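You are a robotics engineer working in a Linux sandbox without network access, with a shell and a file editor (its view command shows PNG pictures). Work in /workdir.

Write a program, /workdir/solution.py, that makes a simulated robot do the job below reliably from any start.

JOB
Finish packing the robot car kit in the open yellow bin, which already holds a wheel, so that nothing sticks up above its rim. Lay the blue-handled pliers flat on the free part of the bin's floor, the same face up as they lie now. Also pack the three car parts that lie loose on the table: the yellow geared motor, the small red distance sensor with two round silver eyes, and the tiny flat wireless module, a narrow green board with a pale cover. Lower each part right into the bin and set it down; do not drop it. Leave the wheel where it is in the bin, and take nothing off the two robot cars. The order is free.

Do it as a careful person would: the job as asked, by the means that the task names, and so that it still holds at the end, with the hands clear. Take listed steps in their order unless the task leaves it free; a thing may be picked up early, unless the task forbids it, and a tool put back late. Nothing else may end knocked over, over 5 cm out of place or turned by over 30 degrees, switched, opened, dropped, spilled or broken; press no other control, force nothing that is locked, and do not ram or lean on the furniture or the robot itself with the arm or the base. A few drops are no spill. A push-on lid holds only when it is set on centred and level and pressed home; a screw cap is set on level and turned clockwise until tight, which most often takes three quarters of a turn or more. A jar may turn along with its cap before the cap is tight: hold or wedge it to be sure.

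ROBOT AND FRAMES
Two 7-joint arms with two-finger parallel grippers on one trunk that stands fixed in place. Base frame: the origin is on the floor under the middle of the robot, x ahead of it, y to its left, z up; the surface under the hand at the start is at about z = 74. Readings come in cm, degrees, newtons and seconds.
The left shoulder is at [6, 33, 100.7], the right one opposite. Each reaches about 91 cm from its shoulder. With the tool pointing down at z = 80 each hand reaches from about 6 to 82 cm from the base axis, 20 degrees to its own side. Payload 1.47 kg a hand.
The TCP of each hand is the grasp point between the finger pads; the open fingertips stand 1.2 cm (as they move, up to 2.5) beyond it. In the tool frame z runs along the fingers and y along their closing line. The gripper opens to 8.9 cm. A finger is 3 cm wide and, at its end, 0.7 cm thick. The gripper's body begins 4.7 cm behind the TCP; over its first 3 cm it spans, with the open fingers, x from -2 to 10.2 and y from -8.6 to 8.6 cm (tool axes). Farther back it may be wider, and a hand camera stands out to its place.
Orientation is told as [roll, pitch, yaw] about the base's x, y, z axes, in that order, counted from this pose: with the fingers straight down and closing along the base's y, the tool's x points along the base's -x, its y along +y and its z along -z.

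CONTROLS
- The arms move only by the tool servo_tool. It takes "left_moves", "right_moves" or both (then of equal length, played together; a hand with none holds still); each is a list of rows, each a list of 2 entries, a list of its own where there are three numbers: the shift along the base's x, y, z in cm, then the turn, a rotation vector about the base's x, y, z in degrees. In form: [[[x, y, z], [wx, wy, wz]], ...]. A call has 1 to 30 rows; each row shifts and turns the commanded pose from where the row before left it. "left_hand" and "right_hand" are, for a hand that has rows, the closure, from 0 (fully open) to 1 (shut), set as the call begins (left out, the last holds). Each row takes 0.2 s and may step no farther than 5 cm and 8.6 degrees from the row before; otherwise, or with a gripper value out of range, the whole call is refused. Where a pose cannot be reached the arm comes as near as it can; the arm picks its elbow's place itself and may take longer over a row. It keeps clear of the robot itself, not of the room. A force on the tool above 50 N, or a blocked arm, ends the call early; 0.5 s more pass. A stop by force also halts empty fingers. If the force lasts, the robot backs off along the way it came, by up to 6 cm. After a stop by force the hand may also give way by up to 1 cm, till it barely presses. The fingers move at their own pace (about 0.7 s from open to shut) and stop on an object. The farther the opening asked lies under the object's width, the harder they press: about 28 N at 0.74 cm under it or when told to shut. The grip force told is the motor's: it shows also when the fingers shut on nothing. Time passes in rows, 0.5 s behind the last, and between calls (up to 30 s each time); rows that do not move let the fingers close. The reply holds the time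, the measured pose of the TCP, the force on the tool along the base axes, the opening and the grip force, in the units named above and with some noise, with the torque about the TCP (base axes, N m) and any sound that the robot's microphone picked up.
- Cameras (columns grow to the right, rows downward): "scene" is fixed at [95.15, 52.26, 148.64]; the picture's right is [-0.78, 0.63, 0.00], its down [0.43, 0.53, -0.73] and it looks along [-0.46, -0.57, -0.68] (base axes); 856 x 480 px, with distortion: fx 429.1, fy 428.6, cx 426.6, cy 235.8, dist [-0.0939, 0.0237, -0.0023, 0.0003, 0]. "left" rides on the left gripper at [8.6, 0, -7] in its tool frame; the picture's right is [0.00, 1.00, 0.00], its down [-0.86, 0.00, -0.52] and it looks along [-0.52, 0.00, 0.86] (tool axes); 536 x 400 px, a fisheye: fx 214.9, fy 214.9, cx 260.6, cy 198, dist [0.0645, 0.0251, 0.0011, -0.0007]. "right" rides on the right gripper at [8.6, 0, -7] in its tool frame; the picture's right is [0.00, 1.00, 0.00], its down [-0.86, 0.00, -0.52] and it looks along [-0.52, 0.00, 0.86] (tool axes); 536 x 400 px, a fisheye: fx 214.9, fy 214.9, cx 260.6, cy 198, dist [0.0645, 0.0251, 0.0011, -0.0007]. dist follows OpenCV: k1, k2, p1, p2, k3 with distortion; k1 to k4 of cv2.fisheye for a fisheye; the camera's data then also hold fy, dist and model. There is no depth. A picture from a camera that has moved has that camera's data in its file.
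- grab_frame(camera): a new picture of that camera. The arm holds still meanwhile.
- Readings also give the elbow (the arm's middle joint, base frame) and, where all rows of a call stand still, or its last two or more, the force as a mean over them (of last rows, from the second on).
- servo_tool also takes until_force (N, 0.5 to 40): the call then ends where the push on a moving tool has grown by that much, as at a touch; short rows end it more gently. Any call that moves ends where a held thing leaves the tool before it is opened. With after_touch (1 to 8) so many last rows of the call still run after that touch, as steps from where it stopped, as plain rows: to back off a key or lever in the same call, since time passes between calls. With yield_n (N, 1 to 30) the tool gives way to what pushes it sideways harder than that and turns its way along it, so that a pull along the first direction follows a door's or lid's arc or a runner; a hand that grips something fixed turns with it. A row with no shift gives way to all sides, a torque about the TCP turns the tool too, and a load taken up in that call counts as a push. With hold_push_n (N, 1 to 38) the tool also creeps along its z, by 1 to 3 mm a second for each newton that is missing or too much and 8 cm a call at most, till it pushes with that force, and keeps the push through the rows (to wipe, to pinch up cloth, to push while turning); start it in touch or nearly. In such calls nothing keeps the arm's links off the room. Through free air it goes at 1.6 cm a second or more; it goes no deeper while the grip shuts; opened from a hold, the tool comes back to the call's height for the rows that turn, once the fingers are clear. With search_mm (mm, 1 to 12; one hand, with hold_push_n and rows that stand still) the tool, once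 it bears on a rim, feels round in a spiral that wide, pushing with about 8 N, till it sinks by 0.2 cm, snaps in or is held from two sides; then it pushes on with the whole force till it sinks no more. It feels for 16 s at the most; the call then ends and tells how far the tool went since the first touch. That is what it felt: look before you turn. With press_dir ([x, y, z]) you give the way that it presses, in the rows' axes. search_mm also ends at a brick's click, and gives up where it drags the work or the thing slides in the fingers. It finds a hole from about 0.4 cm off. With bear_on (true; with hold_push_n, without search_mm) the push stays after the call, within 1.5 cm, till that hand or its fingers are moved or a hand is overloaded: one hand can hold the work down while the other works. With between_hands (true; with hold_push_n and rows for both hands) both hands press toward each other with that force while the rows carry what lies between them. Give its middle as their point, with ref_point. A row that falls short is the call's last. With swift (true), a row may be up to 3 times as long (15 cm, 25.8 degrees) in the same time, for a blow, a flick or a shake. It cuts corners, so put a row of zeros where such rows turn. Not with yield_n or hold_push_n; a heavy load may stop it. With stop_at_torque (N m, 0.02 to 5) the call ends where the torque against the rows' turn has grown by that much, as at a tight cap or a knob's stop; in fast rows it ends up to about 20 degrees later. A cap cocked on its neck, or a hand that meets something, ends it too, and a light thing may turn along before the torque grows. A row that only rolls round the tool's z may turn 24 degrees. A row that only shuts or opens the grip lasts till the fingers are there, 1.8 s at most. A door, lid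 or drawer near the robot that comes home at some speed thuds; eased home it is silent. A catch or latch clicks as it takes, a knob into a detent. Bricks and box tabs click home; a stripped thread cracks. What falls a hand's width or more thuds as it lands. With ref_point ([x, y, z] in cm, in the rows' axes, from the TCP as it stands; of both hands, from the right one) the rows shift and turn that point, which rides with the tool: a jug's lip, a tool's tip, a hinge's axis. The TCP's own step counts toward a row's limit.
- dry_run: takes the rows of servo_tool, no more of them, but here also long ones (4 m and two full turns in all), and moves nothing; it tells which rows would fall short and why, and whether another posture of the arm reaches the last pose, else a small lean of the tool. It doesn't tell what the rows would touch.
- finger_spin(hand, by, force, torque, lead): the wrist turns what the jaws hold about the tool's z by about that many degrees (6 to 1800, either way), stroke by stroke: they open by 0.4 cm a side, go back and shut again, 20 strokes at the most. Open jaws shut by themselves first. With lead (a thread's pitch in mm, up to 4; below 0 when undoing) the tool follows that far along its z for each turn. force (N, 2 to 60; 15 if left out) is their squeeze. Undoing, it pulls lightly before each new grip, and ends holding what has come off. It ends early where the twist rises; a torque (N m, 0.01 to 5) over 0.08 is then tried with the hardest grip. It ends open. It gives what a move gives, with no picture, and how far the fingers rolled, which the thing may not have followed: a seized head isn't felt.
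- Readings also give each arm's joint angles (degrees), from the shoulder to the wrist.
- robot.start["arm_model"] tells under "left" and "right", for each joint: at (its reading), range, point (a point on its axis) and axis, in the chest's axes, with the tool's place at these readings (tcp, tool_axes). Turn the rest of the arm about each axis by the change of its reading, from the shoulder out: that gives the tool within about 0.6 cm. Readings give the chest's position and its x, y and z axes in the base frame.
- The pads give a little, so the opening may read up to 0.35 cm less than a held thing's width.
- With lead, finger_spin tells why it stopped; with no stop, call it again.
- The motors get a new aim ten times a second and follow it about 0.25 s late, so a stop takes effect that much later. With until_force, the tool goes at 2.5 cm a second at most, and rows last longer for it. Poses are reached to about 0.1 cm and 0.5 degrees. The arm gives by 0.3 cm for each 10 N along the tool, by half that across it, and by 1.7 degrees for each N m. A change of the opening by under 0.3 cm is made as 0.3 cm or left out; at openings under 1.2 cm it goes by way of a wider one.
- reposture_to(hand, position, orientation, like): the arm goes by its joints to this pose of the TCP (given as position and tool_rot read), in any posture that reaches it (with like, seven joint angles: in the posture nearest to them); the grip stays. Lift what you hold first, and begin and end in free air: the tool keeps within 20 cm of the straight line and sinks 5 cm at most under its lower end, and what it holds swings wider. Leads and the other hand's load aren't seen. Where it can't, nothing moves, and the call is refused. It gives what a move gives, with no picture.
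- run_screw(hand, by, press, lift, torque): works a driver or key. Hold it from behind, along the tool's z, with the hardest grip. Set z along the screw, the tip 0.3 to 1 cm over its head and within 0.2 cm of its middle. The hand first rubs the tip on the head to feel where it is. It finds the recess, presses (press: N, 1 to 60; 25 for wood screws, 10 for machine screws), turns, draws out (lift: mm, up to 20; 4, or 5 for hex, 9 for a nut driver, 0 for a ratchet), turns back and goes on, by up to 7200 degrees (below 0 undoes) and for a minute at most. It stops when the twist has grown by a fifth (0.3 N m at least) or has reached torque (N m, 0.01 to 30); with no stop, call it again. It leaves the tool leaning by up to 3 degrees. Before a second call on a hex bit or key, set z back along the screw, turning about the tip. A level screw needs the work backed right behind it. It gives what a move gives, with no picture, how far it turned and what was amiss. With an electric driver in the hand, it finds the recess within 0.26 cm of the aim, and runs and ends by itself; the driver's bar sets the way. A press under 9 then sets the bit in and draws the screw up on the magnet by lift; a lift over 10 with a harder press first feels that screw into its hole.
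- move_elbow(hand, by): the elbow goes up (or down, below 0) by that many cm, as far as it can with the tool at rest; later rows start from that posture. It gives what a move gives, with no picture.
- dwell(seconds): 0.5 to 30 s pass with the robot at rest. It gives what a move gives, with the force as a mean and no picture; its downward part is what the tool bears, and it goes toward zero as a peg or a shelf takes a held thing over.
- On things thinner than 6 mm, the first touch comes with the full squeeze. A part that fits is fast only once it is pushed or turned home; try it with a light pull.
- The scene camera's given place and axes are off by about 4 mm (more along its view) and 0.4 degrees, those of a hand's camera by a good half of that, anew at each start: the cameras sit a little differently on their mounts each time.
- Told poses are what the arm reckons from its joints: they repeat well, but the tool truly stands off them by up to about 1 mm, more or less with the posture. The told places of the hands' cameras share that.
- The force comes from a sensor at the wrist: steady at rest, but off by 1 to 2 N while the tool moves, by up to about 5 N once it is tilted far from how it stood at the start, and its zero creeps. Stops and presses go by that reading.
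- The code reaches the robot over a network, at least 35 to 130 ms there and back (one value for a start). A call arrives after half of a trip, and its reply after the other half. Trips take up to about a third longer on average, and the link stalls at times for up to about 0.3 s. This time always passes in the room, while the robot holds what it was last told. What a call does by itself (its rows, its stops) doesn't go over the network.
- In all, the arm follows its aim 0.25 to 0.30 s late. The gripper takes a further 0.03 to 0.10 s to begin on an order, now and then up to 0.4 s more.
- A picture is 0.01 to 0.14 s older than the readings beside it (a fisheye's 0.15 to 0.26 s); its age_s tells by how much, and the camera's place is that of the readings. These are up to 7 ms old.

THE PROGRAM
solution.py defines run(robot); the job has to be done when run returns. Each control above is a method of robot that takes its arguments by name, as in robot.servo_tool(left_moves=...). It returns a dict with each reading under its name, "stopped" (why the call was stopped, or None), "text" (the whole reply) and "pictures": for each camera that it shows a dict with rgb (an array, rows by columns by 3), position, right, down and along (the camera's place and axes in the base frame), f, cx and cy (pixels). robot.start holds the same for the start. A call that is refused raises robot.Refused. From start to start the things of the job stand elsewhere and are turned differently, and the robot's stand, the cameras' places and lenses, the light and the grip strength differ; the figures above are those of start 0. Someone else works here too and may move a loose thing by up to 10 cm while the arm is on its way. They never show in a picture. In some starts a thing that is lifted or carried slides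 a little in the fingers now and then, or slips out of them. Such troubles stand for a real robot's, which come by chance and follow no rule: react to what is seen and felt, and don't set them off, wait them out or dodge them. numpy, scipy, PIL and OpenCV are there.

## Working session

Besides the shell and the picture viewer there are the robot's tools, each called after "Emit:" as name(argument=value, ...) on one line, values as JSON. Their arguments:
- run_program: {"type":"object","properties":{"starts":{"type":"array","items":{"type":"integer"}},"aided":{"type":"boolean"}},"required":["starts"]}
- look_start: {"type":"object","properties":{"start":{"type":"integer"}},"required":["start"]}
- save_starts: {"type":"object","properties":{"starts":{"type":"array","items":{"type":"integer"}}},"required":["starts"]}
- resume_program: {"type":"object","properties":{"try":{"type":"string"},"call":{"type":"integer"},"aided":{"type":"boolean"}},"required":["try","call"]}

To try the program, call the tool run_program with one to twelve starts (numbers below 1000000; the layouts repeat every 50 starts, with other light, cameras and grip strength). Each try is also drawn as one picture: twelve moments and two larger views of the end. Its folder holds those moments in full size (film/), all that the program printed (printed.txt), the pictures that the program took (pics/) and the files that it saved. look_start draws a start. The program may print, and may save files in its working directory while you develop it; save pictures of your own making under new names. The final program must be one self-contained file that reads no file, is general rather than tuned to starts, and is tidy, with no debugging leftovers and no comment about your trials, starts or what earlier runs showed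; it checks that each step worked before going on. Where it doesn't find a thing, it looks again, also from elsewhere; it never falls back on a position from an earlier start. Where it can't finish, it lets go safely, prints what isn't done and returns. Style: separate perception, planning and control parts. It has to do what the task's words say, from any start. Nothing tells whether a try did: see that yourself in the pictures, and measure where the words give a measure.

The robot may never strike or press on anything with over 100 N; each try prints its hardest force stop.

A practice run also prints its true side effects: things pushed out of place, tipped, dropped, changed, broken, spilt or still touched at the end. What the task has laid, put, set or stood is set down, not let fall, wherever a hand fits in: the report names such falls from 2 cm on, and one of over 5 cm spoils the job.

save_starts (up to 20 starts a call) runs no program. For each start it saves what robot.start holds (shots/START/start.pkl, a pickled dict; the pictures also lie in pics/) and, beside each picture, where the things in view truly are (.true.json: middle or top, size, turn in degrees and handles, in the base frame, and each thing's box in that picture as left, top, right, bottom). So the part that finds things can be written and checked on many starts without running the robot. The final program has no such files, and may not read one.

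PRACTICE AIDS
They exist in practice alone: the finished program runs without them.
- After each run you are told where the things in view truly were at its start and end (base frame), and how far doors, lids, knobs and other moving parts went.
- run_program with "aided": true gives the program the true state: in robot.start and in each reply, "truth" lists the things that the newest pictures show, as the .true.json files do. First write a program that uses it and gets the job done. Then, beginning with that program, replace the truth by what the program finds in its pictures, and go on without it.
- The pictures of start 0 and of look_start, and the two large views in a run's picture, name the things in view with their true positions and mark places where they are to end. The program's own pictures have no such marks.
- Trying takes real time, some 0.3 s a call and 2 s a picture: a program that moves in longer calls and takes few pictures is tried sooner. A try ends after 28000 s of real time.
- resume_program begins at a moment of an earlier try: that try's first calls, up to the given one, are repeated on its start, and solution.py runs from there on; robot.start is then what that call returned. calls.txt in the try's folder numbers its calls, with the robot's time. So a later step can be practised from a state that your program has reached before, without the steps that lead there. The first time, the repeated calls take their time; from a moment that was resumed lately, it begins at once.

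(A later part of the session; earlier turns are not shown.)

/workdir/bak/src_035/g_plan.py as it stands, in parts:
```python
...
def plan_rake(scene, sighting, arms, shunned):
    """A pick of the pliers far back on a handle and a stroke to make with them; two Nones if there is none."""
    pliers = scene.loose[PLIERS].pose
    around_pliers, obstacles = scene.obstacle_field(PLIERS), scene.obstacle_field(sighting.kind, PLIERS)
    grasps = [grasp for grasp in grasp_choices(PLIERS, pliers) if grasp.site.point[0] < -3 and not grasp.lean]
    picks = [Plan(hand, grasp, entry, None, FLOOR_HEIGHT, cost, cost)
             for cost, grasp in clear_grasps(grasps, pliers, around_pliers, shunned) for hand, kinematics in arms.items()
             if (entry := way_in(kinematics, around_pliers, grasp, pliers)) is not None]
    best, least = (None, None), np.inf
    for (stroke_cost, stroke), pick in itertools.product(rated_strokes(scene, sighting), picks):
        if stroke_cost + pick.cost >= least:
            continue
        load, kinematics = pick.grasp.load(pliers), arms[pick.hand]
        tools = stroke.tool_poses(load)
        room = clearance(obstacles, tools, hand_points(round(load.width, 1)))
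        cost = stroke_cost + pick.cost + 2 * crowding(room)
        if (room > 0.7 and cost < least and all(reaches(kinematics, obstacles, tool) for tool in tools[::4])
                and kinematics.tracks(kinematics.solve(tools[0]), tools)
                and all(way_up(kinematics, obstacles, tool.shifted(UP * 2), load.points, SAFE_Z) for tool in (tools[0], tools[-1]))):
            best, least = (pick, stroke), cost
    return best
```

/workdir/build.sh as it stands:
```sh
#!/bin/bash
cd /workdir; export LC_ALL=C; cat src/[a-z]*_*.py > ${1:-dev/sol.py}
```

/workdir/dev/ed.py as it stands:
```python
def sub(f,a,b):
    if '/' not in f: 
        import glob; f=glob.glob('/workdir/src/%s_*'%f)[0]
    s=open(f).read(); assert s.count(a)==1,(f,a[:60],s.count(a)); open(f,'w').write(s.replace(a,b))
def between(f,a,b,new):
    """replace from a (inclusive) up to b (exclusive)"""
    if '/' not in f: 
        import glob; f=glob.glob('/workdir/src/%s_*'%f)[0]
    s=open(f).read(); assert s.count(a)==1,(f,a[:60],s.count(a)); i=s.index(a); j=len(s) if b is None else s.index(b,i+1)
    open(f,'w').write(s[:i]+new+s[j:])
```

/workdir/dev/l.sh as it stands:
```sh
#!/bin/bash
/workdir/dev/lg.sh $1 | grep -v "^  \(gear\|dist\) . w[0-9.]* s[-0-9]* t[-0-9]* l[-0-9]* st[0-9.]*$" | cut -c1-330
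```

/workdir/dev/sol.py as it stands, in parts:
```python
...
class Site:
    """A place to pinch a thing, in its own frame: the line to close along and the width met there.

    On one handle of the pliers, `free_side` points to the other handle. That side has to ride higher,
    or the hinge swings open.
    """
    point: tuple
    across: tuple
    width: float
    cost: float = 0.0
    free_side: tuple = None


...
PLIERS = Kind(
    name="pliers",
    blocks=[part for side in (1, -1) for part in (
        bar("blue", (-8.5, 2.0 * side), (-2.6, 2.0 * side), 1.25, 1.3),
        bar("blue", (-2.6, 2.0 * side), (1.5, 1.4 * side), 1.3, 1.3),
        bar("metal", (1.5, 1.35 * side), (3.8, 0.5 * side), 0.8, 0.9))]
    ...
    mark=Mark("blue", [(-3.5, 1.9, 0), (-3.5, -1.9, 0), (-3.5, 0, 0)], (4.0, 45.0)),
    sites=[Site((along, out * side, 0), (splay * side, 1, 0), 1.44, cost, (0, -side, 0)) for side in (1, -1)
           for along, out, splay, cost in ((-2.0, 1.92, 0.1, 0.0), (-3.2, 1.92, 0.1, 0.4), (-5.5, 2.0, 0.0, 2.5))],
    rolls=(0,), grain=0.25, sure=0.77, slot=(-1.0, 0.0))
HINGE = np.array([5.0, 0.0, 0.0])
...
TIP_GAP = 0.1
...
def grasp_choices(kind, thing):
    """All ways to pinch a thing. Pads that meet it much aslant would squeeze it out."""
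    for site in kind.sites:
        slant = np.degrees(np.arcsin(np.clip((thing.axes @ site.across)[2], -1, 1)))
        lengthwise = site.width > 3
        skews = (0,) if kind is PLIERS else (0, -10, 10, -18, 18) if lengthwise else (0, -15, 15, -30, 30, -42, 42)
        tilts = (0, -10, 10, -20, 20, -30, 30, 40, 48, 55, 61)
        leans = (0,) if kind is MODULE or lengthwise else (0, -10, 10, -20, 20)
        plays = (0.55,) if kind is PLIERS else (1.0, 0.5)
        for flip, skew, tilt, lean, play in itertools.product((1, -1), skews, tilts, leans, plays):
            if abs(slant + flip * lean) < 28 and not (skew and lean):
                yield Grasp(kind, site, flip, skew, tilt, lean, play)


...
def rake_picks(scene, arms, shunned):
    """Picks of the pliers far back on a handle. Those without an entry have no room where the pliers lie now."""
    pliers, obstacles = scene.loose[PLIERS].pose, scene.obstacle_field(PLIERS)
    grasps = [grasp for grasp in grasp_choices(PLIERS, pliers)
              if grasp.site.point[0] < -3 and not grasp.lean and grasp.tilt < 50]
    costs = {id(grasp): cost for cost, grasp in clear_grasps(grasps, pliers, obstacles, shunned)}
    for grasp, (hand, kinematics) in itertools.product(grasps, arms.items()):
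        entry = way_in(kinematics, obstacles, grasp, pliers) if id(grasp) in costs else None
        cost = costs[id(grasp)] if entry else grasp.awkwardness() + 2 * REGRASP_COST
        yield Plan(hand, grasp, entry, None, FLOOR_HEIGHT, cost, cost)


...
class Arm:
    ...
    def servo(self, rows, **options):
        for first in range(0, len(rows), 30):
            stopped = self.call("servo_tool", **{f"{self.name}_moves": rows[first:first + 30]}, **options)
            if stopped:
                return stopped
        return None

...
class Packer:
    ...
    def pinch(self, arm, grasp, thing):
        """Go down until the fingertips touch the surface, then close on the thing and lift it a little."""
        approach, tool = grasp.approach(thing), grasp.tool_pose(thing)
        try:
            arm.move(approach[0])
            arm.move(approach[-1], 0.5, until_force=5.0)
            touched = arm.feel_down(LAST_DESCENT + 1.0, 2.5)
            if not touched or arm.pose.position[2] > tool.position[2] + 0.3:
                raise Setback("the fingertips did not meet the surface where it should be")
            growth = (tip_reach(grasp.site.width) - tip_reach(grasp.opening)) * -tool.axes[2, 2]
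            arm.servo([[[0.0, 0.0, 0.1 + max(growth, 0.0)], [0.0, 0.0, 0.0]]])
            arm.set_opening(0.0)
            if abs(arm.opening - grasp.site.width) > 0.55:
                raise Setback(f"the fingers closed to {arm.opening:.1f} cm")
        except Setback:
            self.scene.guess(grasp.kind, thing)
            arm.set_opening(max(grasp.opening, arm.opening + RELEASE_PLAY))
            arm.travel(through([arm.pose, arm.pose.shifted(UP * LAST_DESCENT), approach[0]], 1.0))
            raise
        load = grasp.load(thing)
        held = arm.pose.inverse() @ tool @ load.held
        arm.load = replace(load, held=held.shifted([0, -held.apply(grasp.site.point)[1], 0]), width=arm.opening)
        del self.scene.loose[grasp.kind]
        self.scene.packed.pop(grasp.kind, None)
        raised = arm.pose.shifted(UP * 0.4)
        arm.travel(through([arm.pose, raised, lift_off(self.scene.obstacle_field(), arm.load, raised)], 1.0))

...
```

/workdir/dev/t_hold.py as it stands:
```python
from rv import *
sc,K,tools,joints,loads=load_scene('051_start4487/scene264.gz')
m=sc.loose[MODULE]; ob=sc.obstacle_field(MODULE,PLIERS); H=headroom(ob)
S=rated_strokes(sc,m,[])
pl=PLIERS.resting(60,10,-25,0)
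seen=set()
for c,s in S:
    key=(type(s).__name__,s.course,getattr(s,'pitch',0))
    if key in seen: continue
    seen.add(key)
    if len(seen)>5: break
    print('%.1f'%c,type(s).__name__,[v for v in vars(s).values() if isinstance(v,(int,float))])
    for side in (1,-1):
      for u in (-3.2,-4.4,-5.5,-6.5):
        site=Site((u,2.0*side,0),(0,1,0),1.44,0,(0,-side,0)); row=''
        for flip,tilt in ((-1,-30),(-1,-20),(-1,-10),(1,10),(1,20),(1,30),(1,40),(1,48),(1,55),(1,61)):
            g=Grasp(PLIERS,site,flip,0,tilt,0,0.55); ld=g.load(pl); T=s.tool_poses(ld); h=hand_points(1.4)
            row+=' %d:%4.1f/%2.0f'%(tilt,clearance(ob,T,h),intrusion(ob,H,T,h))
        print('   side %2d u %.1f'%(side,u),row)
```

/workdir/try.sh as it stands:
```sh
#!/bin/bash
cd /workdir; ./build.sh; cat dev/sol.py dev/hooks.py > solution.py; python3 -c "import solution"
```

```bash
cd /workdir/dev && python3 - <<'E'
from ed import *
sub('bb','''    or the hinge swings open.
    """
    point: tuple
    across: tuple
    width: float
    cost: float = 0.0
    free_side: tuple = None
''','''    or the hinge swings open. Far from their middle, only much tilted pads meet enough of the handle to bear them.
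    """
    point: tuple
    across: tuple
    width: float
    cost: float = 0.0
    free_side: tuple = None
    least_tilt: float = -90.0
''')
sub('bb','''    sites=[Site((along, out * side, 0), (splay * side, 1, 0), 1.44, cost, (0, -side, 0)) for side in (1, -1)
           for along, out, splay, cost in ((-2.0, 1.92, 0.1, 0.0), (-3.2, 1.92, 0.1, 0.4), (-5.5, 2.0, 0.0, 2.5))],
''','''    sites=[Site((along, out * side, 0), (splay * side, 1, 0), 1.44, cost, (0, -side, 0), least_tilt)
           for side in (1, -1) for along, out, splay, cost, least_tilt in (
               (-2.0, 1.92, 0.1, 0.0, -90.0), (-3.2, 1.92, 0.1, 0.4, -90.0), (-5.3, 2.0, 0.0, 2.5, 55.0))],
''')
sub('g','''            if abs(slant + flip * lean) < 28 and not (skew and lean):''','''            if abs(slant + flip * lean) < 28 and not (skew and lean) and tilt >= site.least_tilt:''')
sub('g','''    grasps = [grasp for grasp in grasp_choices(PLIERS, pliers)
              if grasp.site.point[0] < -3 and not grasp.lean and grasp.tilt < 50]
''','''    grasps = [grasp for grasp in grasp_choices(PLIERS, pliers) if grasp.site.point[0] < -3 and not grasp.lean]
''')
sub('h','''        """Go down until the fingertips touch the surface, then close on the thing and lift it a little."""
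''','''        """Go down until the fingertips touch the surface, then close on the thing and lift it a little.

        The pliers' handle is taken as deep as can be, so that the pads bear on it below its thickest line too.
        """
''')
sub('h','''            arm.servo([[[0.0, 0.0, 0.1 + max(growth, 0.0)], [0.0, 0.0, 0.0]]])
''','''            arm.servo([[[0.0, 0.0, max(growth, 0.0) + TIP_GAP * (grasp.kind is not PLIERS)], [0.0, 0.0, 0.0]]])
''')
E
cd .. && ./try.sh && cd dev && sed -i 's/for u in (-3.2,-4.4,-5.5,-6.5)/for u in (-3.2,-5.0,-5.3)/; s/((-1,-30),(-1,-20),(-1,-10),(1,10),(1,20),(1,30),(1,40),(1,48),(1,55),(1,61))/((1,40),(1,48),(1,55),(1,61))/' t_hold.py && python3 t_hold.py
```

```text
61.4 Pull [-25, 18, 13, 18, 6]
   side  1 u -3.2  40: 0.0/343 48: 0.0/265 55: 0.0/226 61: 0.0/209
   side  1 u -5.0  40: 0.0/178 48: 0.0/127 55: 0.0/101 61: 0.0/95
   side  1 u -5.3  40: 0.0/151 48: 0.0/111 55: 0.0/101 61: 0.0/80
   side -1 u -3.2  40: 0.0/296 48: 0.0/177 55: 0.0/134 61: 0.0/115
   side -1 u -5.0  40: 0.0/76 48: 0.0/35 55: 0.0/24 61: 0.0/25
   side -1 u -5.3  40: 0.0/54 48: 0.0/20 55: 0.0/21 61: 0.0/21
66.9 Pull [-20, 18, 13, 16, 6]
   side  1 u -3.2  40: 0.0/193 48: 0.0/112 55: 0.0/89 61: 0.0/82
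   side  1 u -5.0  40: 0.0/65 48: 0.0/33 55: 0.0/24 61: 0.0/18
   side  1 u -5.3  40: 0.0/53 48: 0.0/26 55: 0.0/19 61: 0.0/13
   side -1 u -3.2  40: 0.0/356 48: 0.0/227 55: 0.0/174 61: 0.0/163
   side -1 u -5.0  40: 0.0/106 48: 0.0/56 55: 0.0/44 61: 0.0/52
   side -1 u -5.3  40: 0.0/83 48: 0.0/43 55: 0.0/41 61: 0.0/35
68.0 Pull [-25, 18, 18, 15, 6]
   side  1 u -3.2  40: 0.0/300 48: 0.0/219 55: 0.0/170 61: 0.0/141
   side  1 u -5.0  40: 0.0/127 48: 0.0/77 55: 0.0/55 61: 0.0/54
   side  1 u -5.3  40: 0.0/100 48: 0.0/65 55: 0.0/50 61: 0.0/44
   side -1 u -3.2  40: 0.0/397 48: 0.0/257 55: 0.0/181 61: 0.0/152
   side -1 u -5.0  40: 0.0/136 48: 0.0/58 55: 0.0/39 61: 0.0/35
   side -1 u -5.3  40: 0.0/108 48: 0.0/45 55: 0.0/34 61: 0.0/29
74.7 Pull [-20, 18, 18, 15, 6]
   side  1 u -3.2  40: 0.0/205 48: 0.0/124 55: 0.0/82 61: 0.0/63
   side  1 u -5.0  40: 0.0/53 48: 0.0/17 55: 0.0/ 8 61: 0.0/ 6
   side  1 u -5.3  40: 0.0/37 48: 0.0/11 55: 0.0/ 5 61: 0.1/ 4
   side -1 u -3.2  40: 0.0/465 48: 0.0/300 55: 0.0/212 61: 0.0/197
   side -1 u -5.0  40: 0.0/149 48: 0.0/82 55: 0.0/64 61: 0.0/64
   side -1 u -5.3  40: 0.0/129 48: 0.0/67 55: 0.0/51 61: 0.0/52
100.4 Sweep [-10, 15, 1, 6.2, 40, 13, 12]
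   side  1 u -3.2  40: 0.0/535 48: 0.0/307 55: 0.0/185 61: 0.0/136
   side  1 u -5.0  40: 0.0/195 48: 0.0/64 55: 0.0/13 61: 0.0/15
   side  1 u -5.3  40: 0.0/154 48: 0.0/41 55: 0.0/ 9 61: 0.0/14
   side -1 u -3.2  40: 0.0/308 48: 0.0/161 55: 0.0/117 61: 0.0/97
   side -1 u -5.0  40: 0.0/60 48: 0.0/18 55: 0.0/10 61: 0.0/13
   side -1 u -5.3  40: 0.0/36 48: 0.0/11 55: 0.0/ 7 61: 0.0/ 7
```

```bash
cd /workdir/dev && python3 - <<'E'
from ed import *
sub('h','''        The pliers' handle is taken as deep as can be, so that the pads bear on it below its thickest line too.
''','''        The pliers are heavy for one handle, so that is taken as deep as can be.
''')
E
cd .. && ./try.sh
```

```text
(no output)
```

Emit:
run_program(starts=[4487,137,237,287,337,387], aided=true)

```text
start 4487: the program ran to its end; ended at 727 s after 421 calls; force stops 0; side effects: none; picture: runs/056_start4487/film.png
truly, at the start (base frame, cm): pliers middle [55.9, 9.6, 74.8], turned -85.0 degrees; parts bin top [31.0, -5.0, 74.4], turned 0.0 degrees; wireless module middle [84.8, 4.0, 74.3], turned 28.0 degrees; parts bin middle [31.0, -5.0, 80.2], turned 0.0 degrees; geared motor middle [45.8, -22.5, 75.1], turned -58.0 degrees; distance sensor middle [64.9, -23.4, 74.9], turned 157.0 degrees; spare wheel middle [34.4, 0.5, 75.6], turned -90.0 degrees; marker pen middle [48.0, 11.0, 74.9], turned -70.0 degrees; empty tape core middle [48.5, -30.5, 74.9], turned -90.0 degrees; cross screwdriver middle [47.5, 28.0, 75.5], turned -78.0 degrees; insulating tape middle [54.0, -24.0, 74.9], turned -90.0 degrees; tester plunger middle [52.5, -37.3, 75.9], slid to -0.0 (shut 0.0, open 0.8); battery tester middle [52.5, -41.5, 75.3], turned -90.0 degrees
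truly, at the end (base frame, cm): pliers middle [27.4, -6.4, 75.2], turned -86.0 degrees; parts bin top [31.0, -5.0, 74.4], turned 0.0 degrees; wireless module middle [34.6, -12.9, 74.7], turned -165.0 degrees; parts bin middle [31.0, -5.0, 80.2], turned 0.0 degrees; geared motor middle [34.3, -5.7, 75.5], turned 100.0 degrees; distance sensor middle [33.4, -9.7, 75.3], turned -3.0 degrees; kitchen scale tare button middle [27.4, 53.5, 75.9], slid to -0.0 (shut 0.0, open 0.2); kitchen scale middle [36.0, 59.0, 74.9], turned -90.0 degrees; rechargeable battery middle [50.5, -54.6, 75.1], turned 0.0 degrees; tester plunger middle [52.5, -37.3, 75.9], slid to -0.0 (shut 0.0, open 0.8); cross screwdriver middle [47.5, 28.0, 75.5], turned -78.0 degrees; battery tester middle [52.5, -41.5, 75.3], turned -90.0 degrees; alkaline battery middle [53.0, 45.5, 75.1], turned -12.0 degrees; empty tape core middle [48.5, -30.5, 74.9], turned -90.0 degrees; grey recycling tray middle [52.5, 44.0, 75.1], turned -90.0 degrees; rechargeable battery middle [51.1, -57.3, 75.1], turned 0.0 degrees
truly, parts that move: tester plunger slides from 0 (shut) to 8 (open) mm: -0 at the start, -0 to -0 on the way, -0 at the end; kitchen scale tare button slides from 0 (shut) to 2 (open) mm: -0 at the start, -0 to -0 on the way, -0 at the end; test wheel turns from 0 (shut) to 360 (open) degrees: -0 at the start, -0 to -0 on the way, -0 at the end; upload button slides from 0 (shut) to 1 (open) mm: -0 at the start, -0 to -0 on the way, -0 at the end; drive wheel turns from 0 (shut) to 360 (open) degrees: -0 at the start, -0 to -0 on the way, -0 at the end

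start 137: the program ran to its end; ended at 1197 s after 644 calls; force stops 0; side effects: none; picture: runs/056_start137/film.png
truly, at the start (base frame, cm): pliers middle [55.9, 9.6, 74.8], turned -85.0 degrees; parts bin top [31.0, -5.0, 74.4], turned 0.0 degrees; wireless module middle [84.8, 4.0, 74.3], turned 28.0 degrees; parts bin middle [31.0, -5.0, 80.2], turned 0.0 degrees; geared motor middle [45.8, -22.5, 75.1], turned -58.0 degrees; distance sensor middle [64.9, -23.4, 74.9], turned 157.0 degrees; spare wheel middle [34.4, 0.5, 75.6], turned -90.0 degrees; marker pen middle [48.0, 11.0, 74.9], turned -70.0 degrees; cross screwdriver middle [47.5, 28.0, 75.5], turned -78.0 degrees; empty tape core middle [48.5, -30.5, 74.9], turned -90.0 degrees; insulating tape middle [54.0, -24.0, 74.9], turned -90.0 degrees; tester plunger middle [52.5, -37.3, 75.9], slid to -0.0 (shut 0.0, open 0.8)
truly, at the end (base frame, cm): pliers middle [28.9, -6.6, 75.2], turned 84.0 degrees; parts bin top [31.0, -5.0, 74.4], turned 0.0 degrees; wireless module middle [34.8, -13.0, 74.7], turned -22.0 degrees; parts bin middle [31.0, -5.0, 80.2], turned 0.0 degrees; geared motor middle [34.1, -5.3, 75.5], turned 91.0 degrees; distance sensor middle [34.5, -8.7, 75.3], turned -3.0 degrees; kitchen scale tare button middle [27.4, 53.5, 75.9], slid to -0.0 (shut 0.0, open 0.2); kitchen scale middle [36.0, 59.0, 74.9], turned -90.0 degrees; rechargeable battery middle [50.5, -54.6, 75.1], turned 0.0 degrees; tester plunger middle [52.5, -37.3, 75.9], slid to -0.0 (shut 0.0, open 0.8); cross screwdriver middle [47.5, 28.0, 75.5], turned -78.0 degrees; battery tester middle [52.5, -41.5, 75.3], turned -90.0 degrees; alkaline battery middle [53.0, 45.5, 75.1],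 turned -12.0 degrees; empty tape core middle [48.5, -30.5, 74.9], turned -90.0 degrees; grey recycling tray middle [52.5, 44.0, 75.1], turned -90.0 degrees; rechargeable battery middle [51.1, -57.3, 75.1], turned 0.0 degrees
truly, parts that move: tester plunger slides from 0 (shut) to 8 (open) mm: -0 at the start, -0 to -0 on the way, -0 at the end; kitchen scale tare button slides from 0 (shut) to 2 (open) mm: -0 at the start, -0 to -0 on the way, -0 at the end; test wheel turns from 0 (shut) to 360 (open) degrees: -0 at the start, -0 to -0 on the way, -0 at the end; upload button slides from 0 (shut) to 1 (open) mm: -0 at the start, -0 to -0 on the way, -0 at the end; drive wheel turns from 0 (shut) to 360 (open) degrees: -0 at the start, -0 to -0 on the way, -0 at the end; caster wheel turns from 0 (shut) to 360 (open) degrees: 10.5 at the start, 6.2 to 11.6 on the way, 11.6 at the end; caster fork turns from 0 (shut) to 360 (open) degrees: 0 at the start, 0 to 0 on the way, 0 at the end

start 237: the program ran to its end; ended at 1234 s after 554 calls; force stops 0; side effects: none; picture: runs/056_start237/film.png
truly, at the start (base frame, cm): pliers middle [55.9, 9.6, 74.8], turned -85.0 degrees; parts bin top [31.0, -5.0, 74.4], turned 0.0 degrees; wireless module middle [84.8, 4.0, 74.3], turned 28.0 degrees; parts bin middle [31.0, -5.0, 80.2], turned 0.0 degrees; geared motor middle [45.8, -22.5, 75.1], turned -58.0 degrees; distance sensor middle [64.9, -23.4, 74.9], turned 157.0 degrees; spare wheel middle [34.4, 0.5, 75.6], turned -90.0 degrees; empty tape core middle [48.5, -30.5, 74.9], turned -90.0 degrees; marker pen middle [48.0, 11.0, 74.9], turned -70.0 degrees; insulating tape middle [54.0, -24.0, 74.9], turned -90.0 degrees
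truly, at the end (base frame, cm): pliers middle [28.8, -6.4, 75.2], turned 85.0 degrees; parts bin top [31.0, -5.0, 74.4], turned 0.0 degrees; wireless module middle [84.8, 4.0, 74.3], turned 28.0 degrees; parts bin middle [31.0, -5.0, 80.2], turned 0.0 degrees; geared motor middle [34.2, -5.7, 75.5], turned 90.0 degrees; distance sensor middle [34.4, -9.5, 75.3], turned -4.0 degrees; rechargeable battery middle [50.5, -54.6, 75.1], turned 0.0 degrees; cross screwdriver middle [47.5, 28.0, 75.5], turned -78.0 degrees; tester plunger middle [52.5, -37.3, 75.9], slid to -0.0 (shut 0.0, open 0.8); battery tester middle [52.5, -41.5, 75.3], turned -90.0 degrees; grey recycling tray middle [52.5, 44.0, 75.1], turned -90.0 degrees; empty tape core middle [48.5, -30.5, 74.9], turned -90.0 degrees; rechargeable battery middle [51.1, -57.3, 75.1], turned 0.0 degrees; rechargeable battery middle [50.5, -60.0, 75.1], turned 0.0 degrees; blue battery tray middle [50.5, -60.0, 75.1], turned -90.0 degrees
truly, parts that move: tester plunger slides from 0 (shut) to 8 (open) mm: -0 at the start, -0 to -0 on the way, -0 at the end; kitchen scale tare button slides from 0 (shut) to 2 (open) mm: -0 at the start, -0 to -0 on the way, -0 at the end; test wheel turns from 0 (shut) to 360 (open) degrees: -0 at the start, -0 to -0 on the way, -0 at the end; upload button slides from 0 (shut) to 1 (open) mm: -0 at the start, -0 to -0 on the way, -0 at the end; caster fork turns from 0 (shut) to 360 (open) degrees: -0.3 at the start, -0.3 to -0.3 on the way, -0.3 at the end; caster wheel turns from 0 (shut) to 360 (open) degrees: 2.8 at the start, 2.8 to 2.8 on the way, 2.8 at the end; drive wheel turns from 0 (shut) to 360 (open) degrees: -0 at the start, -0 to -0 on the way, -0 at the end

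start 287: the program ran to its end; ended at 1329 s after 608 calls; force stops 0; side effects: none; picture: runs/056_start287/film.png
truly, at the start (base frame, cm): pliers middle [55.9, 9.6, 74.8], turned -85.0 degrees; parts bin top [31.0, -5.0, 74.4], turned 0.0 degrees; wireless module middle [84.8, 4.0, 74.3], turned 28.0 degrees; parts bin middle [31.0, -5.0, 80.2], turned 0.0 degrees; geared motor middle [45.8, -22.5, 75.1], turned -58.0 degrees; distance sensor middle [64.9, -23.4, 74.9], turned 157.0 degrees; empty tape core middle [48.5, -30.5, 74.9], turned -90.0 degrees; spare wheel middle [34.4, 0.5, 75.6], turned -90.0 degrees; tester plunger middle [52.5, -37.3, 75.9], slid to -0.0 (shut 0.0, open 0.8); marker pen middle [48.0, 11.0, 74.9], turned -70.0 degrees; insulating tape middle [54.0, -24.0, 74.9], turned -90.0 degrees; battery tester middle [52.5, -41.5, 75.3], turned -90.0 degrees; cross screwdriver middle [47.5, 28.0, 75.5], turned -78.0 degrees
truly, at the end (base frame, cm): pliers middle [27.3, -6.8, 75.2], turned -85.0 degrees; parts bin top [31.0, -5.0, 74.4], turned 0.0 degrees; wireless module middle [84.8, 4.0, 74.3], turned 28.0 degrees; parts bin middle [31.0, -5.0, 80.2], turned 0.0 degrees; geared motor middle [34.2, -6.0, 75.5], turned -129.0 degrees; distance sensor middle [32.8, -10.4, 75.3], turned 63.0 degrees; rechargeable battery middle [50.5, -54.6, 75.1], turned 0.0 degrees; tester plunger middle [52.5, -37.3, 75.9], slid to -0.0 (shut 0.0, open 0.8); cross screwdriver middle [47.5, 28.0, 75.5], turned -78.0 degrees; battery tester middle [52.5, -41.5, 75.3], turned -90.0 degrees; alkaline battery middle [53.0, 45.5, 75.1], turned -12.0 degrees; empty tape core middle [48.5, -30.5, 74.9], turned -90.0 degrees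; grey recycling tray middle [52.5, 44.0, 75.1], turned -90.0 degrees; rechargeable battery middle [51.1, -57.3, 75.1], turned 0.0 degrees; rechargeable battery middle [50.5, -60.0, 75.1], turned 0.0 degrees; blue battery tray middle [50.5, -60.0, 75.1], turned -90.0 degrees
truly, parts that move: tester plunger slides from 0 (shut) to 8 (open) mm: -0 at the start, -0 to -0 on the way, -0 at the end; kitchen scale tare button slides from 0 (shut) to 2 (open) mm: -0 at the start, -0 to -0 on the way, -0 at the end; test wheel turns from 0 (shut) to 360 (open) degrees: -0 at the start, -0 to -0 on the way, -0 at the end; upload button slides from 0 (shut) to 1 (open) mm: -0 at the start, -0 to -0 on the way, -0 at the end; caster wheel turns from 0 (shut) to 360 (open) degrees: 2.8 at the start, 2.8 to 2.8 on the way, 2.8 at the end; drive wheel turns from 0 (shut) to 360 (open) degrees: -0 at the start, -0 to -0 on the way, -0 at the end; caster fork turns from 0 (shut) to 360 (open) degrees: -0.3 at the start, -0.3 to -0.3 on the way, -0.3 at the end

start 337: the program ran to its end; ended at 978 s after 553 calls; force stops 0; side effects: none; picture: runs/056_start337/film.png
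truly, at the start (base frame, cm): pliers middle [55.9, 9.6, 74.8], turned -85.0 degrees; parts bin top [31.0, -5.0, 74.4], turned 0.0 degrees; wireless module middle [84.8, 4.0, 74.3], turned 28.0 degrees; parts bin middle [31.0, -5.0, 80.2], turned 0.0 degrees; geared motor middle [45.8, -22.5, 75.1], turned -58.0 degrees; distance sensor middle [64.9, -23.4, 74.9], turned 157.0 degrees; spare wheel middle [34.4, 0.5, 75.6], turned -90.0 degrees; marker pen middle [48.0, 11.0, 74.9], turned -70.0 degrees; cross screwdriver middle [47.5, 28.0, 75.5], turned -78.0 degrees; empty tape core middle [48.5, -30.5, 74.9], turned -90.0 degrees
truly, at the end (base frame, cm): pliers middle [28.9, -6.1, 75.2], turned 86.0 degrees; parts bin top [31.0, -5.0, 74.4], turned 0.0 degrees; wireless module middle [34.7, -12.8, 74.7], turned -166.0 degrees; parts bin middle [31.0, -5.0, 80.2], turned 0.0 degrees; geared motor middle [34.3, -5.4, 75.5], turned 90.0 degrees; distance sensor middle [33.8, -8.8, 75.3], turned -3.0 degrees; kitchen scale tare button middle [27.4, 53.5, 75.9], slid to -0.0 (shut 0.0, open 0.2); kitchen scale middle [36.0, 59.0, 74.9], turned -90.0 degrees; rechargeable battery middle [50.5, -54.6, 75.1], turned 0.0 degrees; tester plunger middle [52.5, -37.3, 75.9], slid to -0.0 (shut 0.0, open 0.8); cross screwdriver middle [47.5, 28.0, 75.5], turned -78.0 degrees; alkaline battery middle [53.0, 45.5, 75.1], turned -12.0 degrees; battery tester middle [52.5, -41.5, 75.3], turned -90.0 degrees; empty tape core middle [48.5, -30.5, 74.9], turned -90.0 degrees; grey recycling tray middle [52.5, 44.0, 75.1], turned -90.0 degrees; rechargeable battery middle [51.1, -57.3, 75.1], turned 0.0 degrees
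truly, parts that move: tester plunger slides from 0 (shut) to 8 (open) mm: -0 at the start, -0 to -0 on the way, -0 at the end; kitchen scale tare button slides from 0 (shut) to 2 (open) mm: -0 at the start, -0 to -0 on the way, -0 at the end; test wheel turns from 0 (shut) to 360 (open) degrees: -0 at the start, -0 to -0 on the way, -0 at the end; upload button slides from 0 (shut) to 1 (open) mm: -0 at the start, -0 to -0 on the way, -0 at the end; caster fork turns from 0 (shut) to 360 (open) degrees: -0.3 at the start, -0.3 to 8.6 on the way, 8.6 at the end; caster wheel turns from 0 (shut) to 360 (open) degrees: 2.8 at the start, -8.3 to 8.4 on the way, 8.4 at the end; drive wheel turns from 0 (shut) to 360 (open) degrees: -0 at the start, -0 to -0 on the way, -0 at the end

start 387: the program ran to its end; ended at 804 s after 473 calls; force stops 0; side effects: none; picture: runs/056_start387/film.png
truly, at the start (base frame, cm): pliers middle [55.9, 9.6, 74.8], turned -85.0 degrees; parts bin top [31.0, -5.0, 74.4], turned 0.0 degrees; wireless module middle [84.8, 4.0, 74.3], turned 28.0 degrees; parts bin middle [31.0, -5.0, 80.2], turned 0.0 degrees; geared motor middle [45.8, -22.5, 75.1], turned -58.0 degrees; distance sensor middle [64.9, -23.4, 74.9], turned 157.0 degrees; spare wheel middle [34.4, 0.5, 75.6], turned -90.0 degrees; marker pen middle [48.0, 11.0, 74.9], turned -70.0 degrees; cross screwdriver middle [47.5, 28.0, 75.5], turned -78.0 degrees; empty tape core middle [48.5, -30.5, 74.9], turned -90.0 degrees; insulating tape middle [54.0, -24.0, 74.9], turned -90.0 degrees
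truly, at the end (base frame, cm): pliers middle [27.4, -6.3, 75.2], turned -84.0 degrees; parts bin top [31.0, -5.0, 74.4], turned 0.0 degrees; wireless module middle [34.4, -12.7, 74.7], turned -159.0 degrees; parts bin middle [31.0, -5.0, 80.2], turned 0.0 degrees; geared motor middle [34.6, -5.8, 75.5], turned 133.0 degrees; distance sensor middle [32.6, -11.6, 75.5], turned 79.0 degrees; kitchen scale tare button middle [27.4, 53.5, 75.9], slid to -0.0 (shut 0.0, open 0.2); kitchen scale middle [36.0, 59.0, 74.9], turned -90.0 degrees; rechargeable battery middle [50.5, -54.6, 75.1], turned 0.0 degrees; tester plunger middle [52.5, -37.3, 75.9], slid to -0.0 (shut 0.0, open 0.8); cross screwdriver middle [47.5, 28.0, 75.5], turned -78.0 degrees; alkaline battery middle [53.0, 45.5, 75.1], turned -12.0 degrees; battery tester middle [52.5, -41.5, 75.3], turned -90.0 degrees; grey recycling tray middle [52.5, 44.0, 75.1], turned -90.0 degrees; empty tape core middle [48.5, -30.5, 74.9], turned -90.0 degrees; rechargeable battery middle [51.1, -57.3, 75.1], turned 0.0 degrees
truly, parts that move: tester plunger slides from 0 (shut) to 8 (open) mm: -0 at the start, -0 to -0 on the way, -0 at the end; kitchen scale tare button slides from 0 (shut) to 2 (open) mm: -0 at the start, -0 to -0 on the way, -0 at the end; test wheel turns from 0 (shut) to 360 (open) degrees: -0 at the start, -0 to -0 on the way, -0 at the end; upload button slides from 0 (shut) to 1 (open) mm: -0 at the start, -0 to -0 on the way, -0 at the end; drive wheel turns from 0 (shut) to 360 (open) degrees: -0 at the start, -0 to -0 on the way, -0 at the end
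```

```bash
cd /workdir && dev/l.sh 056
```

```text
== 056_start137 [1196|644]
  dist r w1.6 s0 t-10 l0 st0.42 search #12-31 0.66 [85.14  3.69]
  plie l w1.44 s0 t10 l0 st0.08 c#39:0.92 low-0.04 !! LAID READY 1 55 -20 0.00 [ 26.82 -29.26] search #48-50 0.86 [ 27.1  -29.21] <reposture_to was refused: it found no way there; nothing mov in plan @218> <reposture_to was refused: it found no way there; nothing mov in plan @219>
  plie r w1.44 s0 t-20 l0 st0.55 FETCH c#55:0.84 !! tight lift 0.00 intr 61.2 <there is no open place for it in put_on_table @233> !! no way up in carry 0.00 !! no way up in carry 0.00 !! no way up in carry 0.00 !! no way up in carry 0.00 !! no way up in carry 0.00 !! no way up in carry 0.00 !! no way up in carry 0.00 !! no way 
  plie r w1.44 s0 t0 l0 st0.00 c#66:0.92 low0.10 !! LAID READY 1 55 -20 0.00 [ 68.67 -11.22] search #74-76 0.92 [ 68.76 -11.07] c#77:0.94 !! RAKE r u-5 tilt 40 Pull [-25, 18, 13, 18, 6] from [85.1  3.7] to [68.8 11.3] !! car moved max 0.2 end 0.2 low0.05 search #80-82 0.84 [71.29 11.03]
  wire l w1.6 s0 t30 l0 st1.76 c#89:0.87 low-0.01 ok:True search #92-94 0.93 [70.35 -9.66]
  plie r w1.44 s0 t-10 l0 st0.08 c#95:0.92 low-0.04 ok:True
  gear r w1.83 s0 t0 l0 st0.36 c#98:0.79 low-0.01 ok:True
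  dist r w1.6 s0 t-10 l0 st0.38 c#101:0.80 !! load corrected by [-0.9  -0.13  0.  ] 0.0 low-0.43 ok:True !! Everything is packed.
== 056_start237 [1234|554]
  dist r w1.6 s0 t-10 l0 st0.40 search #12-30 0.67 [85.12  3.81]
  plie l w1.44 s0 t10 l0 st0.08 c#38:0.92 low0.02 !! LAID READY 1 55 -20 0.00 [ 26.77 -29.29] search #48-50 0.85 [ 26.89 -29.16] <reposture_to was refused: it found no way there; nothing mov in plan @218> <reposture_to was refused: it found no way there; nothing mov in plan @219>
  plie r w1.44 s0 t-20 l0 st0.57 FETCH c#55:0.85 !! tight lift 0.00 intr 76.1 <there is no open place for it in put_on_table @233> !! no way up in carry 0.00 !! no way up in carry 0.00 !! no way up in carry 0.00 !! no way up in carry 0.00 !! no way up in carry 0.00 !! no way up in carry 0.00 !! no way up in carry 0.00 !! no way 
  plie r w1.44 s0 t0 l0 st0.00 c#66:0.91 <there is no open place for it in put_on_table @292> low-0.05 !! LAID READY 1 55 -25 0.00 [49.2  -9.77] search #74-76 0.91 [49.24 -9.62]
  plie r w1.44 s0 t0 l0 st0.15 c#77:0.89 <there is no open place for it in put_on_table @348> low-0.05 !! LAID READY 1 55 -25 0.00 [49.23 -9.78] search #85-87 0.90 [49.19 -9.62]
  plie r w1.44 s0 t-10 l0 st0.53 c#88:0.88 <there is no open place for it in put_on_table @404> low-0.01 !! LAID READY 1 55 -25 0.00 [49.21 -9.74] search #96-98 0.90 [49.21 -9.36]
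  plie r w1.44 s0 t0 l0 st0.58 c#99:0.91 low-0.06 !! LAID READY 1 55 -25 0.00 [68.79 -9.73] <there is no room for the hand at it in  @466> search #100-102 0.92 [68.71 -9.7 ]
  plie r w1.44 s0 t-10 l0 st0.08 c#103:0.91 low-0.11 ok:True
  gear r w1.83 s0 t0 l0 st0.42 c#106:0.76 low-0.04 ok:True
  dist r w1.6 s0 t-10 l0 st0.31 c#109:0.80 HELD(#110 w 1.40 err [ 0.63 -0.06 -0.08] 0 tilt 8/11) !! load corrected by [-0.96 -0.29 -0.02] 0.0 low-0.50 ok:True
== 056_start287 [1329|608]
  dist r w1.6 s0 t-10 l0 st0.40 search #12-41 0.65 [85.24  3.51]
  plie l w1.44 s0 t10 l0 st0.08 c#50:0.92 low-0.00 !! LAID READY 1 61 -25 0.00 [ 28.21 -29.21] search #59-61 0.89 [ 28.35 -29.17]
  plie l w1.44 s0 t10 l0 st0.08 c#62:0.91 low0.00 !! LAID READY 1 61 -25 0.00 [ 28.19 -29.25] search #71-73 0.90 [ 28.38 -29.26]
  plie l w1.44 s0 t10 l0 st0.08 c#74:0.92 low-0.00 !! LAID READY 1 61 -25 0.00 [ 28.31 -29.19] search #83-85 0.90 [ 28.54 -29.15]
  plie l w1.44 s0 t10 l0 st0.08 c#86:0.90 low-0.01 !! LAID READY 1 61 -25 0.00 [ 28.16 -29.31] search #95-97 0.89 [ 28.24 -29.24]
  plie l w1.44 s0 t10 l0 st0.08 c#98:0.91 low-0.04 !! LAID READY 1 61 -25 0.00 [ 28.28 -29.23] search #107-109 0.90 [ 28.46 -29.23]
  plie l w1.44 s0 t10 l0 st0.08 c#110:0.92 low0.01 !! LAID READY 1 61 -25 0.00 [ 28.29 -29.24] <there is no room for the hand at it in  @519> search #111-113 0.89 [ 28.47 -29.2 ]
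  plie l w1.44 s0 t10 l0 st0.08 c#114:0.91 low-0.09 ok:True
  gear r w1.83 s0 t20 l0 st0.71 c#117:0.83 low0.21 ok:True
  dist r w1.6 s0 t-10 l0 st0.36 c#120:0.78 low-0.13 ok:True
== 056_start337 [978|553]
  dist r w1.6 s0 t-10 l0 st0.46 search #12-39 0.67 [85.18  4.  ]
  plie l w1.44 s0 t10 l0 st0.08 c#48:0.92 low-0.12 !! LAID READY 1 55 -25 0.00 [67.21  9.7 ] search #57-59 0.90 [67.5   9.58] c#60:0.92 !! RAKE r u-5 tilt 40 Pull [-25, 18, 13, 16, 6] from [85.2  4. ] to [68.9 11.6] !! car moved max 0.2 end 0.1 <the tool did not get to its pose in carry @402> <the tool did not get to its pose in
  wire l w1.6 s0 t0 l0 st0.68 c#70:0.84 low-0.27 ok:True search #73-78 0.85 [45.26 17.24]
  plie l w1.44 s0 t10 l0 st0.97 c#79:0.88 HELD(#80 w 1.41 err [ 0.04  0.46 -0.91] 1 tilt 12/10) low-0.20 ok:True
  gear r w1.83 s0 t0 l0 st0.37 c#82:0.78 low-0.02 ok:True
  dist r w1.6 s0 t-10 l0 st0.35 c#85:0.79 HELD(#86 w 1.41 err [ 0.51 -0.08 -0.02] 1 tilt 10/10) low-0.24 ok:True !! Everything is packed.
== 056_start387 [804|473]
  dist r w1.6 s0 t-10 l0 st0.37 search #12-30 0.69 [85.1   3.33] c#38:0.92 !! RAKE l u-5 tilt 40 Pull [-20, 18, 13, 17, 6] from [85.1  3.3] to [68.2  9.5] !! car moved max 0.0 end 0.0 low-0.04 search #41-43 0.83 [68.38  8.7 ]
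  wire l w1.6 s0 t10 l0 st0.44 c#44:0.85 low-0.19 ok:True search #47-49 0.83 [58.22 12.44]
  plie l w1.44 s0 t10 l0 st0.08 c#50:0.85 low-0.09 ok:True
  gear r w1.83 s0 t0 l0 st0.45 c#53:0.81 <the fingers closed to 0.0 cm in pinch @386> search #54-56 0.75 [ 40.22 -19.95]
  gear l w1.83 s0 t30 l0 st1.52 c#63:0.83 low0.07 ok:True
  dist r w1.6 s0 t-10 l0 st0.36 c#66:0.80 HELD(#67 w 1.39 err [ 0.49 -0.02 -0.12] 0 tilt 17/16) low-0.27 ok:True !! Everything is packed.
== 056_start4487 [727|421]
  dist r w1.6 s0 t-10 l0 st0.48 search #12-30 0.66 [85.13  3.71] c#38:0.93 !! RAKE l u-5 tilt 40 Pull [-20, 18, 13, 16, 6] from [85.1  3.7] to [68.2  9.9] !! car moved max 0.0 end 0.0 low-0.03 search #41-43 0.85 [68.36  8.93]
  wire l w1.6 s0 t0 l0 st0.23 c#44:0.78 low-0.18 ok:True search #47-49 0.84 [58.05 12.58]
  plie l w1.44 s0 t10 l0 st0.08 c#50:0.85 low-0.08 ok:True
  gear r w1.83 s0 t10 l0 st0.51 c#53:0.82 low-0.02 ok:True
  dist r w1.6 s0 t-10 l0 st0.34 c#56:0.77 HELD(#57 w 1.52 err [ 0.55 -0.11 -0.21] 1 tilt 14/12) !! load corrected by [-1.   -0.19 -0.02] 0.0 low-0.43 ok:True !! Everything is packed.
```

```bash
cd /workdir && cat dev/rv.py; ls runs/056_start237/*.gz runs/056_start287/*.gz runs/056_start137/*.gz runs/056_start337/*.gz; grep -n "" runs/056_start337/log.txt | sed -n 8,40p | cut -c1-200
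```

```text
import sys; sys.path.insert(0,'/workdir/dev'); sys.path.insert(0,'/workdir')
import numpy as np, cv2, glob, pickle, time
from cam import tile
import sol
from sol import *
np.set_printoptions(precision=2, suppress=True, linewidth=170)
class Run:
    def __init__(s,name):
        s.dir=sorted(glob.glob('/workdir/runs/%s*'%name))[0]; s.files=sorted(glob.glob(s.dir+'/v*.pkl')); s.C={}
        P=[]
        for f in s.files[:14]:
            p=pickle.load(open(f,'rb'))
            if p['stage']=='survey': P.append(p)
        for h in('left','right'):
            Q=[p for p in P if p['hand']==h]
            s.C[h]=Camera(Q[0],Pose(*Q[0]['tool'])); s.C[h].calibrate(Q)
            if hasattr(s.C[h],'balance'): s.C[h].balance([(p,Pose(*p['tool']),p['w']) for p in Q])
    def raw(s,i): return pickle.load(open(s.files[i],'rb'))
    def view(s,i):
        p=s.raw(i); v=View(s.C[p['hand']],p,Pose(*p['tool']),p['w']); v.rgb=p['rgb']; v.w=p['w']; v.stage=p['stage']
        v.truth={t['name']:t for t in p['truth'] or []}; return v
    def stages(s): return [(i,s.raw(i)['stage']) for i in range(len(s.files))]
def bgr(v): return np.ascontiguousarray(v.rgb[...,::-1])
def dots(im,v,pts,col=(255,0,255),z=1):
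    for q in v.pixels(pts): cv2.circle(im,tuple((q*z).round().astype(int)),0,col,-1)
    return im
def save(ims,cols=2,name='a'):
    while len(ims)%cols: ims.append(ims[0]*0)
    cv2.imwrite('/workdir/pics/%s.png'%name,np.vstack([np.hstack(ims[i:i+cols]) for i in range(0,len(ims),cols)]))
from data import truepose, show
def parts(M,v,pose,on_table=True):
    g=M.outline((pose.position-v.pose.position)@pose.axes); out=[]
    for n,p in g.items():
        c=sample(v.layers,v.pixels(pose.apply(p)))
        out.append('%s %s bare %.2f fit %.2f'%(n,np.median(c[:,:3],0),np.maximum(c[:,3]-1,0).mean(),likeness(n if n not in('rim','halo') else 'pale',c).mean()))
    return '\n   '.join(out)
KN={k.name:k for k in KINDS}
def carried(R,i,v):
    l=R.raw(i)['load']; return l and Sighting(KN[l['kind']],v.tool@Pose(*l['held']),1)
def truebin(v):
    t=v.truth['parts bin']; return flat_pose(*t['centre'][:2],t['yaw']) if 'centre' in t else flat_pose(*t['top'][:2],t['yaw'])
import gzip
def load_scene(path):
    d=pickle.load(gzip.open(glob.glob('/workdir/runs/'+path)[0],'rb'))
    sc=Scene(Pose(*d['bin']),d['wheel']); c=sc.clutter
    c.solid=np.unpackbits(d['solid'])[:c.solid.size].reshape(c.solid.shape).astype(bool); c.table=d['table']
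    sc.loose={KN[k]:Sighting(KN[k],Pose(*v),1) for k,v in d['loose'].items()}
    sc.packed={KN[k]:Pose(*v) for k,v in d['packed'].items()}
    K={h:Kinematics(d['start'],h) for h in('left','right')}
    r=d['readings']
    tools={h:Pose(np.array(r[h+'_position']),tool_axes(*r[h+'_tool_rot'][::-1])) for h in K}
    joints={h:np.radians(r[h+'_joint angles']) for h in K}
    loads={h:Load(KN[l[0]],KN[l[0]].sites[l[1]],Pose(*l[2]),l[3],l[4]) for h,l in d['loads'].items()}
    return sc,K,tools,joints,loads
class FakeTeam: pass
def rebuild(name,last=None,kinds=(MODULE,),poses=None):
    R=Run(name); S=R.stages(); sv=[R.view(i) for i,s in S if s=='survey']
    sc=Scout(FakeTeam()); b=find_bin(sv); sc.scene=Scene(b,find_wheel(sv,b))
    for k in KINDS: sc.note(sc.sightings(k,sv),k.sure)
    for k,p in (poses or {}).items(): sc.scene.loose[k]=Sighting(k,p,1)
    for v in sv: sc.map(v)
    for k in KINDS:
        if k not in kinds and k is not SENSOR: sc.scene.loose.pop(k,None)
    for i,s in S:
        if s in('plan','search') and (last is None or i<=last): sc.map(R.view(i))
    return sc.scene,R
runs/056_start137/scene218.gz
runs/056_start137/scene219.gz
runs/056_start137/scene233.gz
runs/056_start237/scene218.gz
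runs/056_start237/scene219.gz
runs/056_start237/scene233.gz
runs/056_start237/scene292.gz
runs/056_start237/scene348.gz
runs/056_start237/scene404.gz
runs/056_start237/scene466.gz
runs/056_start287/scene519.gz
runs/056_start337/scene402.gz
runs/056_start337/scene403.gz
8:[411|202] carry w 1.52 q [ 21.  38.  -7.  93.  24.  44. -31.] elbow z 121
9:[419|205] lower True early -0.12 at [35.   17.81  2.96] [151.  11.  11.] F [ 0.1 -0.1 -1.8] w 1.52
10:[422|207] put_on_table 
11:[422|207] !! LAID READY 1 55 -25 0.00 [67.21  9.7 ]
12:[514|249] search #57-59 0.90 [67.5   9.58]
13:[540|255] close_in #60 0.92 err [ 0.11 -0.06  0.  ] 0 tilt 1/0
14:[553|261] pinch w 1.36 held [ 2.09 -2.05  6.14]
15:[553|261] !! RAKE r u-5 tilt 40 Pull [-25, 18, 13, 16, 6] from [85.2  4. ] to [68.9 11.6]
16:[559|262] carry w 1.36 q [ 50.  48.  -1.  82. -59.  44. 125.] elbow z 117
17:[560|264]   held #61 w 1.36 err [ 0.18 -0.17  0.24] 1 tilt 19/19
18:[560|264] measure_load err [ 0.07 -0.24  0.24] -2 tilt 19/19
19:[646|398] pushes [0.  0.  0.  0.  0.  0.  0.  0.  0.  0.  0.  0.  0.  0.  0.  0.  0.  0.  0.  0.  0.  0.  0.  0.  0.  0.  0.2 0.1 0.1 0.1 0.1 0.1 0.1 0.1 0.1 0.1 0.1 0.1 0.1 0.1 0.1 0.1
20: 0.1 0.1 0.1 0.1 0.1 0.1 0.1 0.1 0.1 0.1 0.1 0.1 0.1 0.1 0.1 0.1 0.1 0.1 0.1 0.1 0.1 0.1 0.1 0.1]
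21:[646|399] !! car moved max 0.2 end 0.1
22:[647|401]   held #62 w 1.36 err [-0.01 -0.22 -0.03] -2 tilt 14/16
23:[651|402]   setback the tool did not get to its pose in carry
24:[653|403]   setback the tool did not get to its pose in carry
25:[665|408] let_go 
26:[682|422] confirm #66 False not packed bin [31.2  -5.11] 0.0 true [31.0, -5.0] 0.0
27:[695|432] search #67-69 0.80 [70.1  11.77]
28:[695|432] plan wirele left site [0.  0.  1.6] flip -1 skew 0 tilt 0 lean 0 play 1.0 strain 0.68 cost 1.97 lvl 0.4 -> [ 3.25 -7.  ] [180.   5.  20.]
29:[714|437] close_in #70 0.84 err [ 0.01  0.04 -0.05] -2 tilt 0/0
30:[727|443] pinch w 1.61 held [0.01 0.   2.25]
31:[734|444] carry w 1.61 q [ 55.   4.   2. 128.  14.  29.  44.] elbow z 130
32:[735|446]   held #71 w 1.61 err [ 0.07  0.01 -0.03] -1 tilt 19/21
33:[735|446] measure_bin [31.13 -4.95] -0.0 true [31.0, -5.0] 0.0
34:[753|450] lower True early -0.27 at [ 3.25 -7.    3.48] [180.   5.  20.] F [ 0.6 -0.1  1.7] w 1.61
35:[765|457] confirm #72 True err [ 0.3  -0.13 -0.05] 5 tilt 0/0 at [ 3.88 -7.98  0.65] bin [31.13 -4.95] -0.0 true [31.0, -5.0] 0.0
36:[785|475] search #73-78 0.85 [45.26 17.24]
37:[785|475] plan pliers left site [-3.2  -1.92  1.44] flip 1 skew 0 tilt 10 lean 0 play 0.6 strain 0.97 cost 2.32 lvl 0.4 -> [-0.75 -4.75] [-90.  10. -10.]
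38:[796|480] close_in #79 0.88 err [ 0.46 -0.06 -1.  ] 1 tilt 8/0
39:[809|486] pinch w 1.41 held [ 3.15 -1.59  2.5 ]
40:[816|487] carry w 1.41 q [ 36.  20.  26. 101.  -4.  75. 154.] elbow z 127
```

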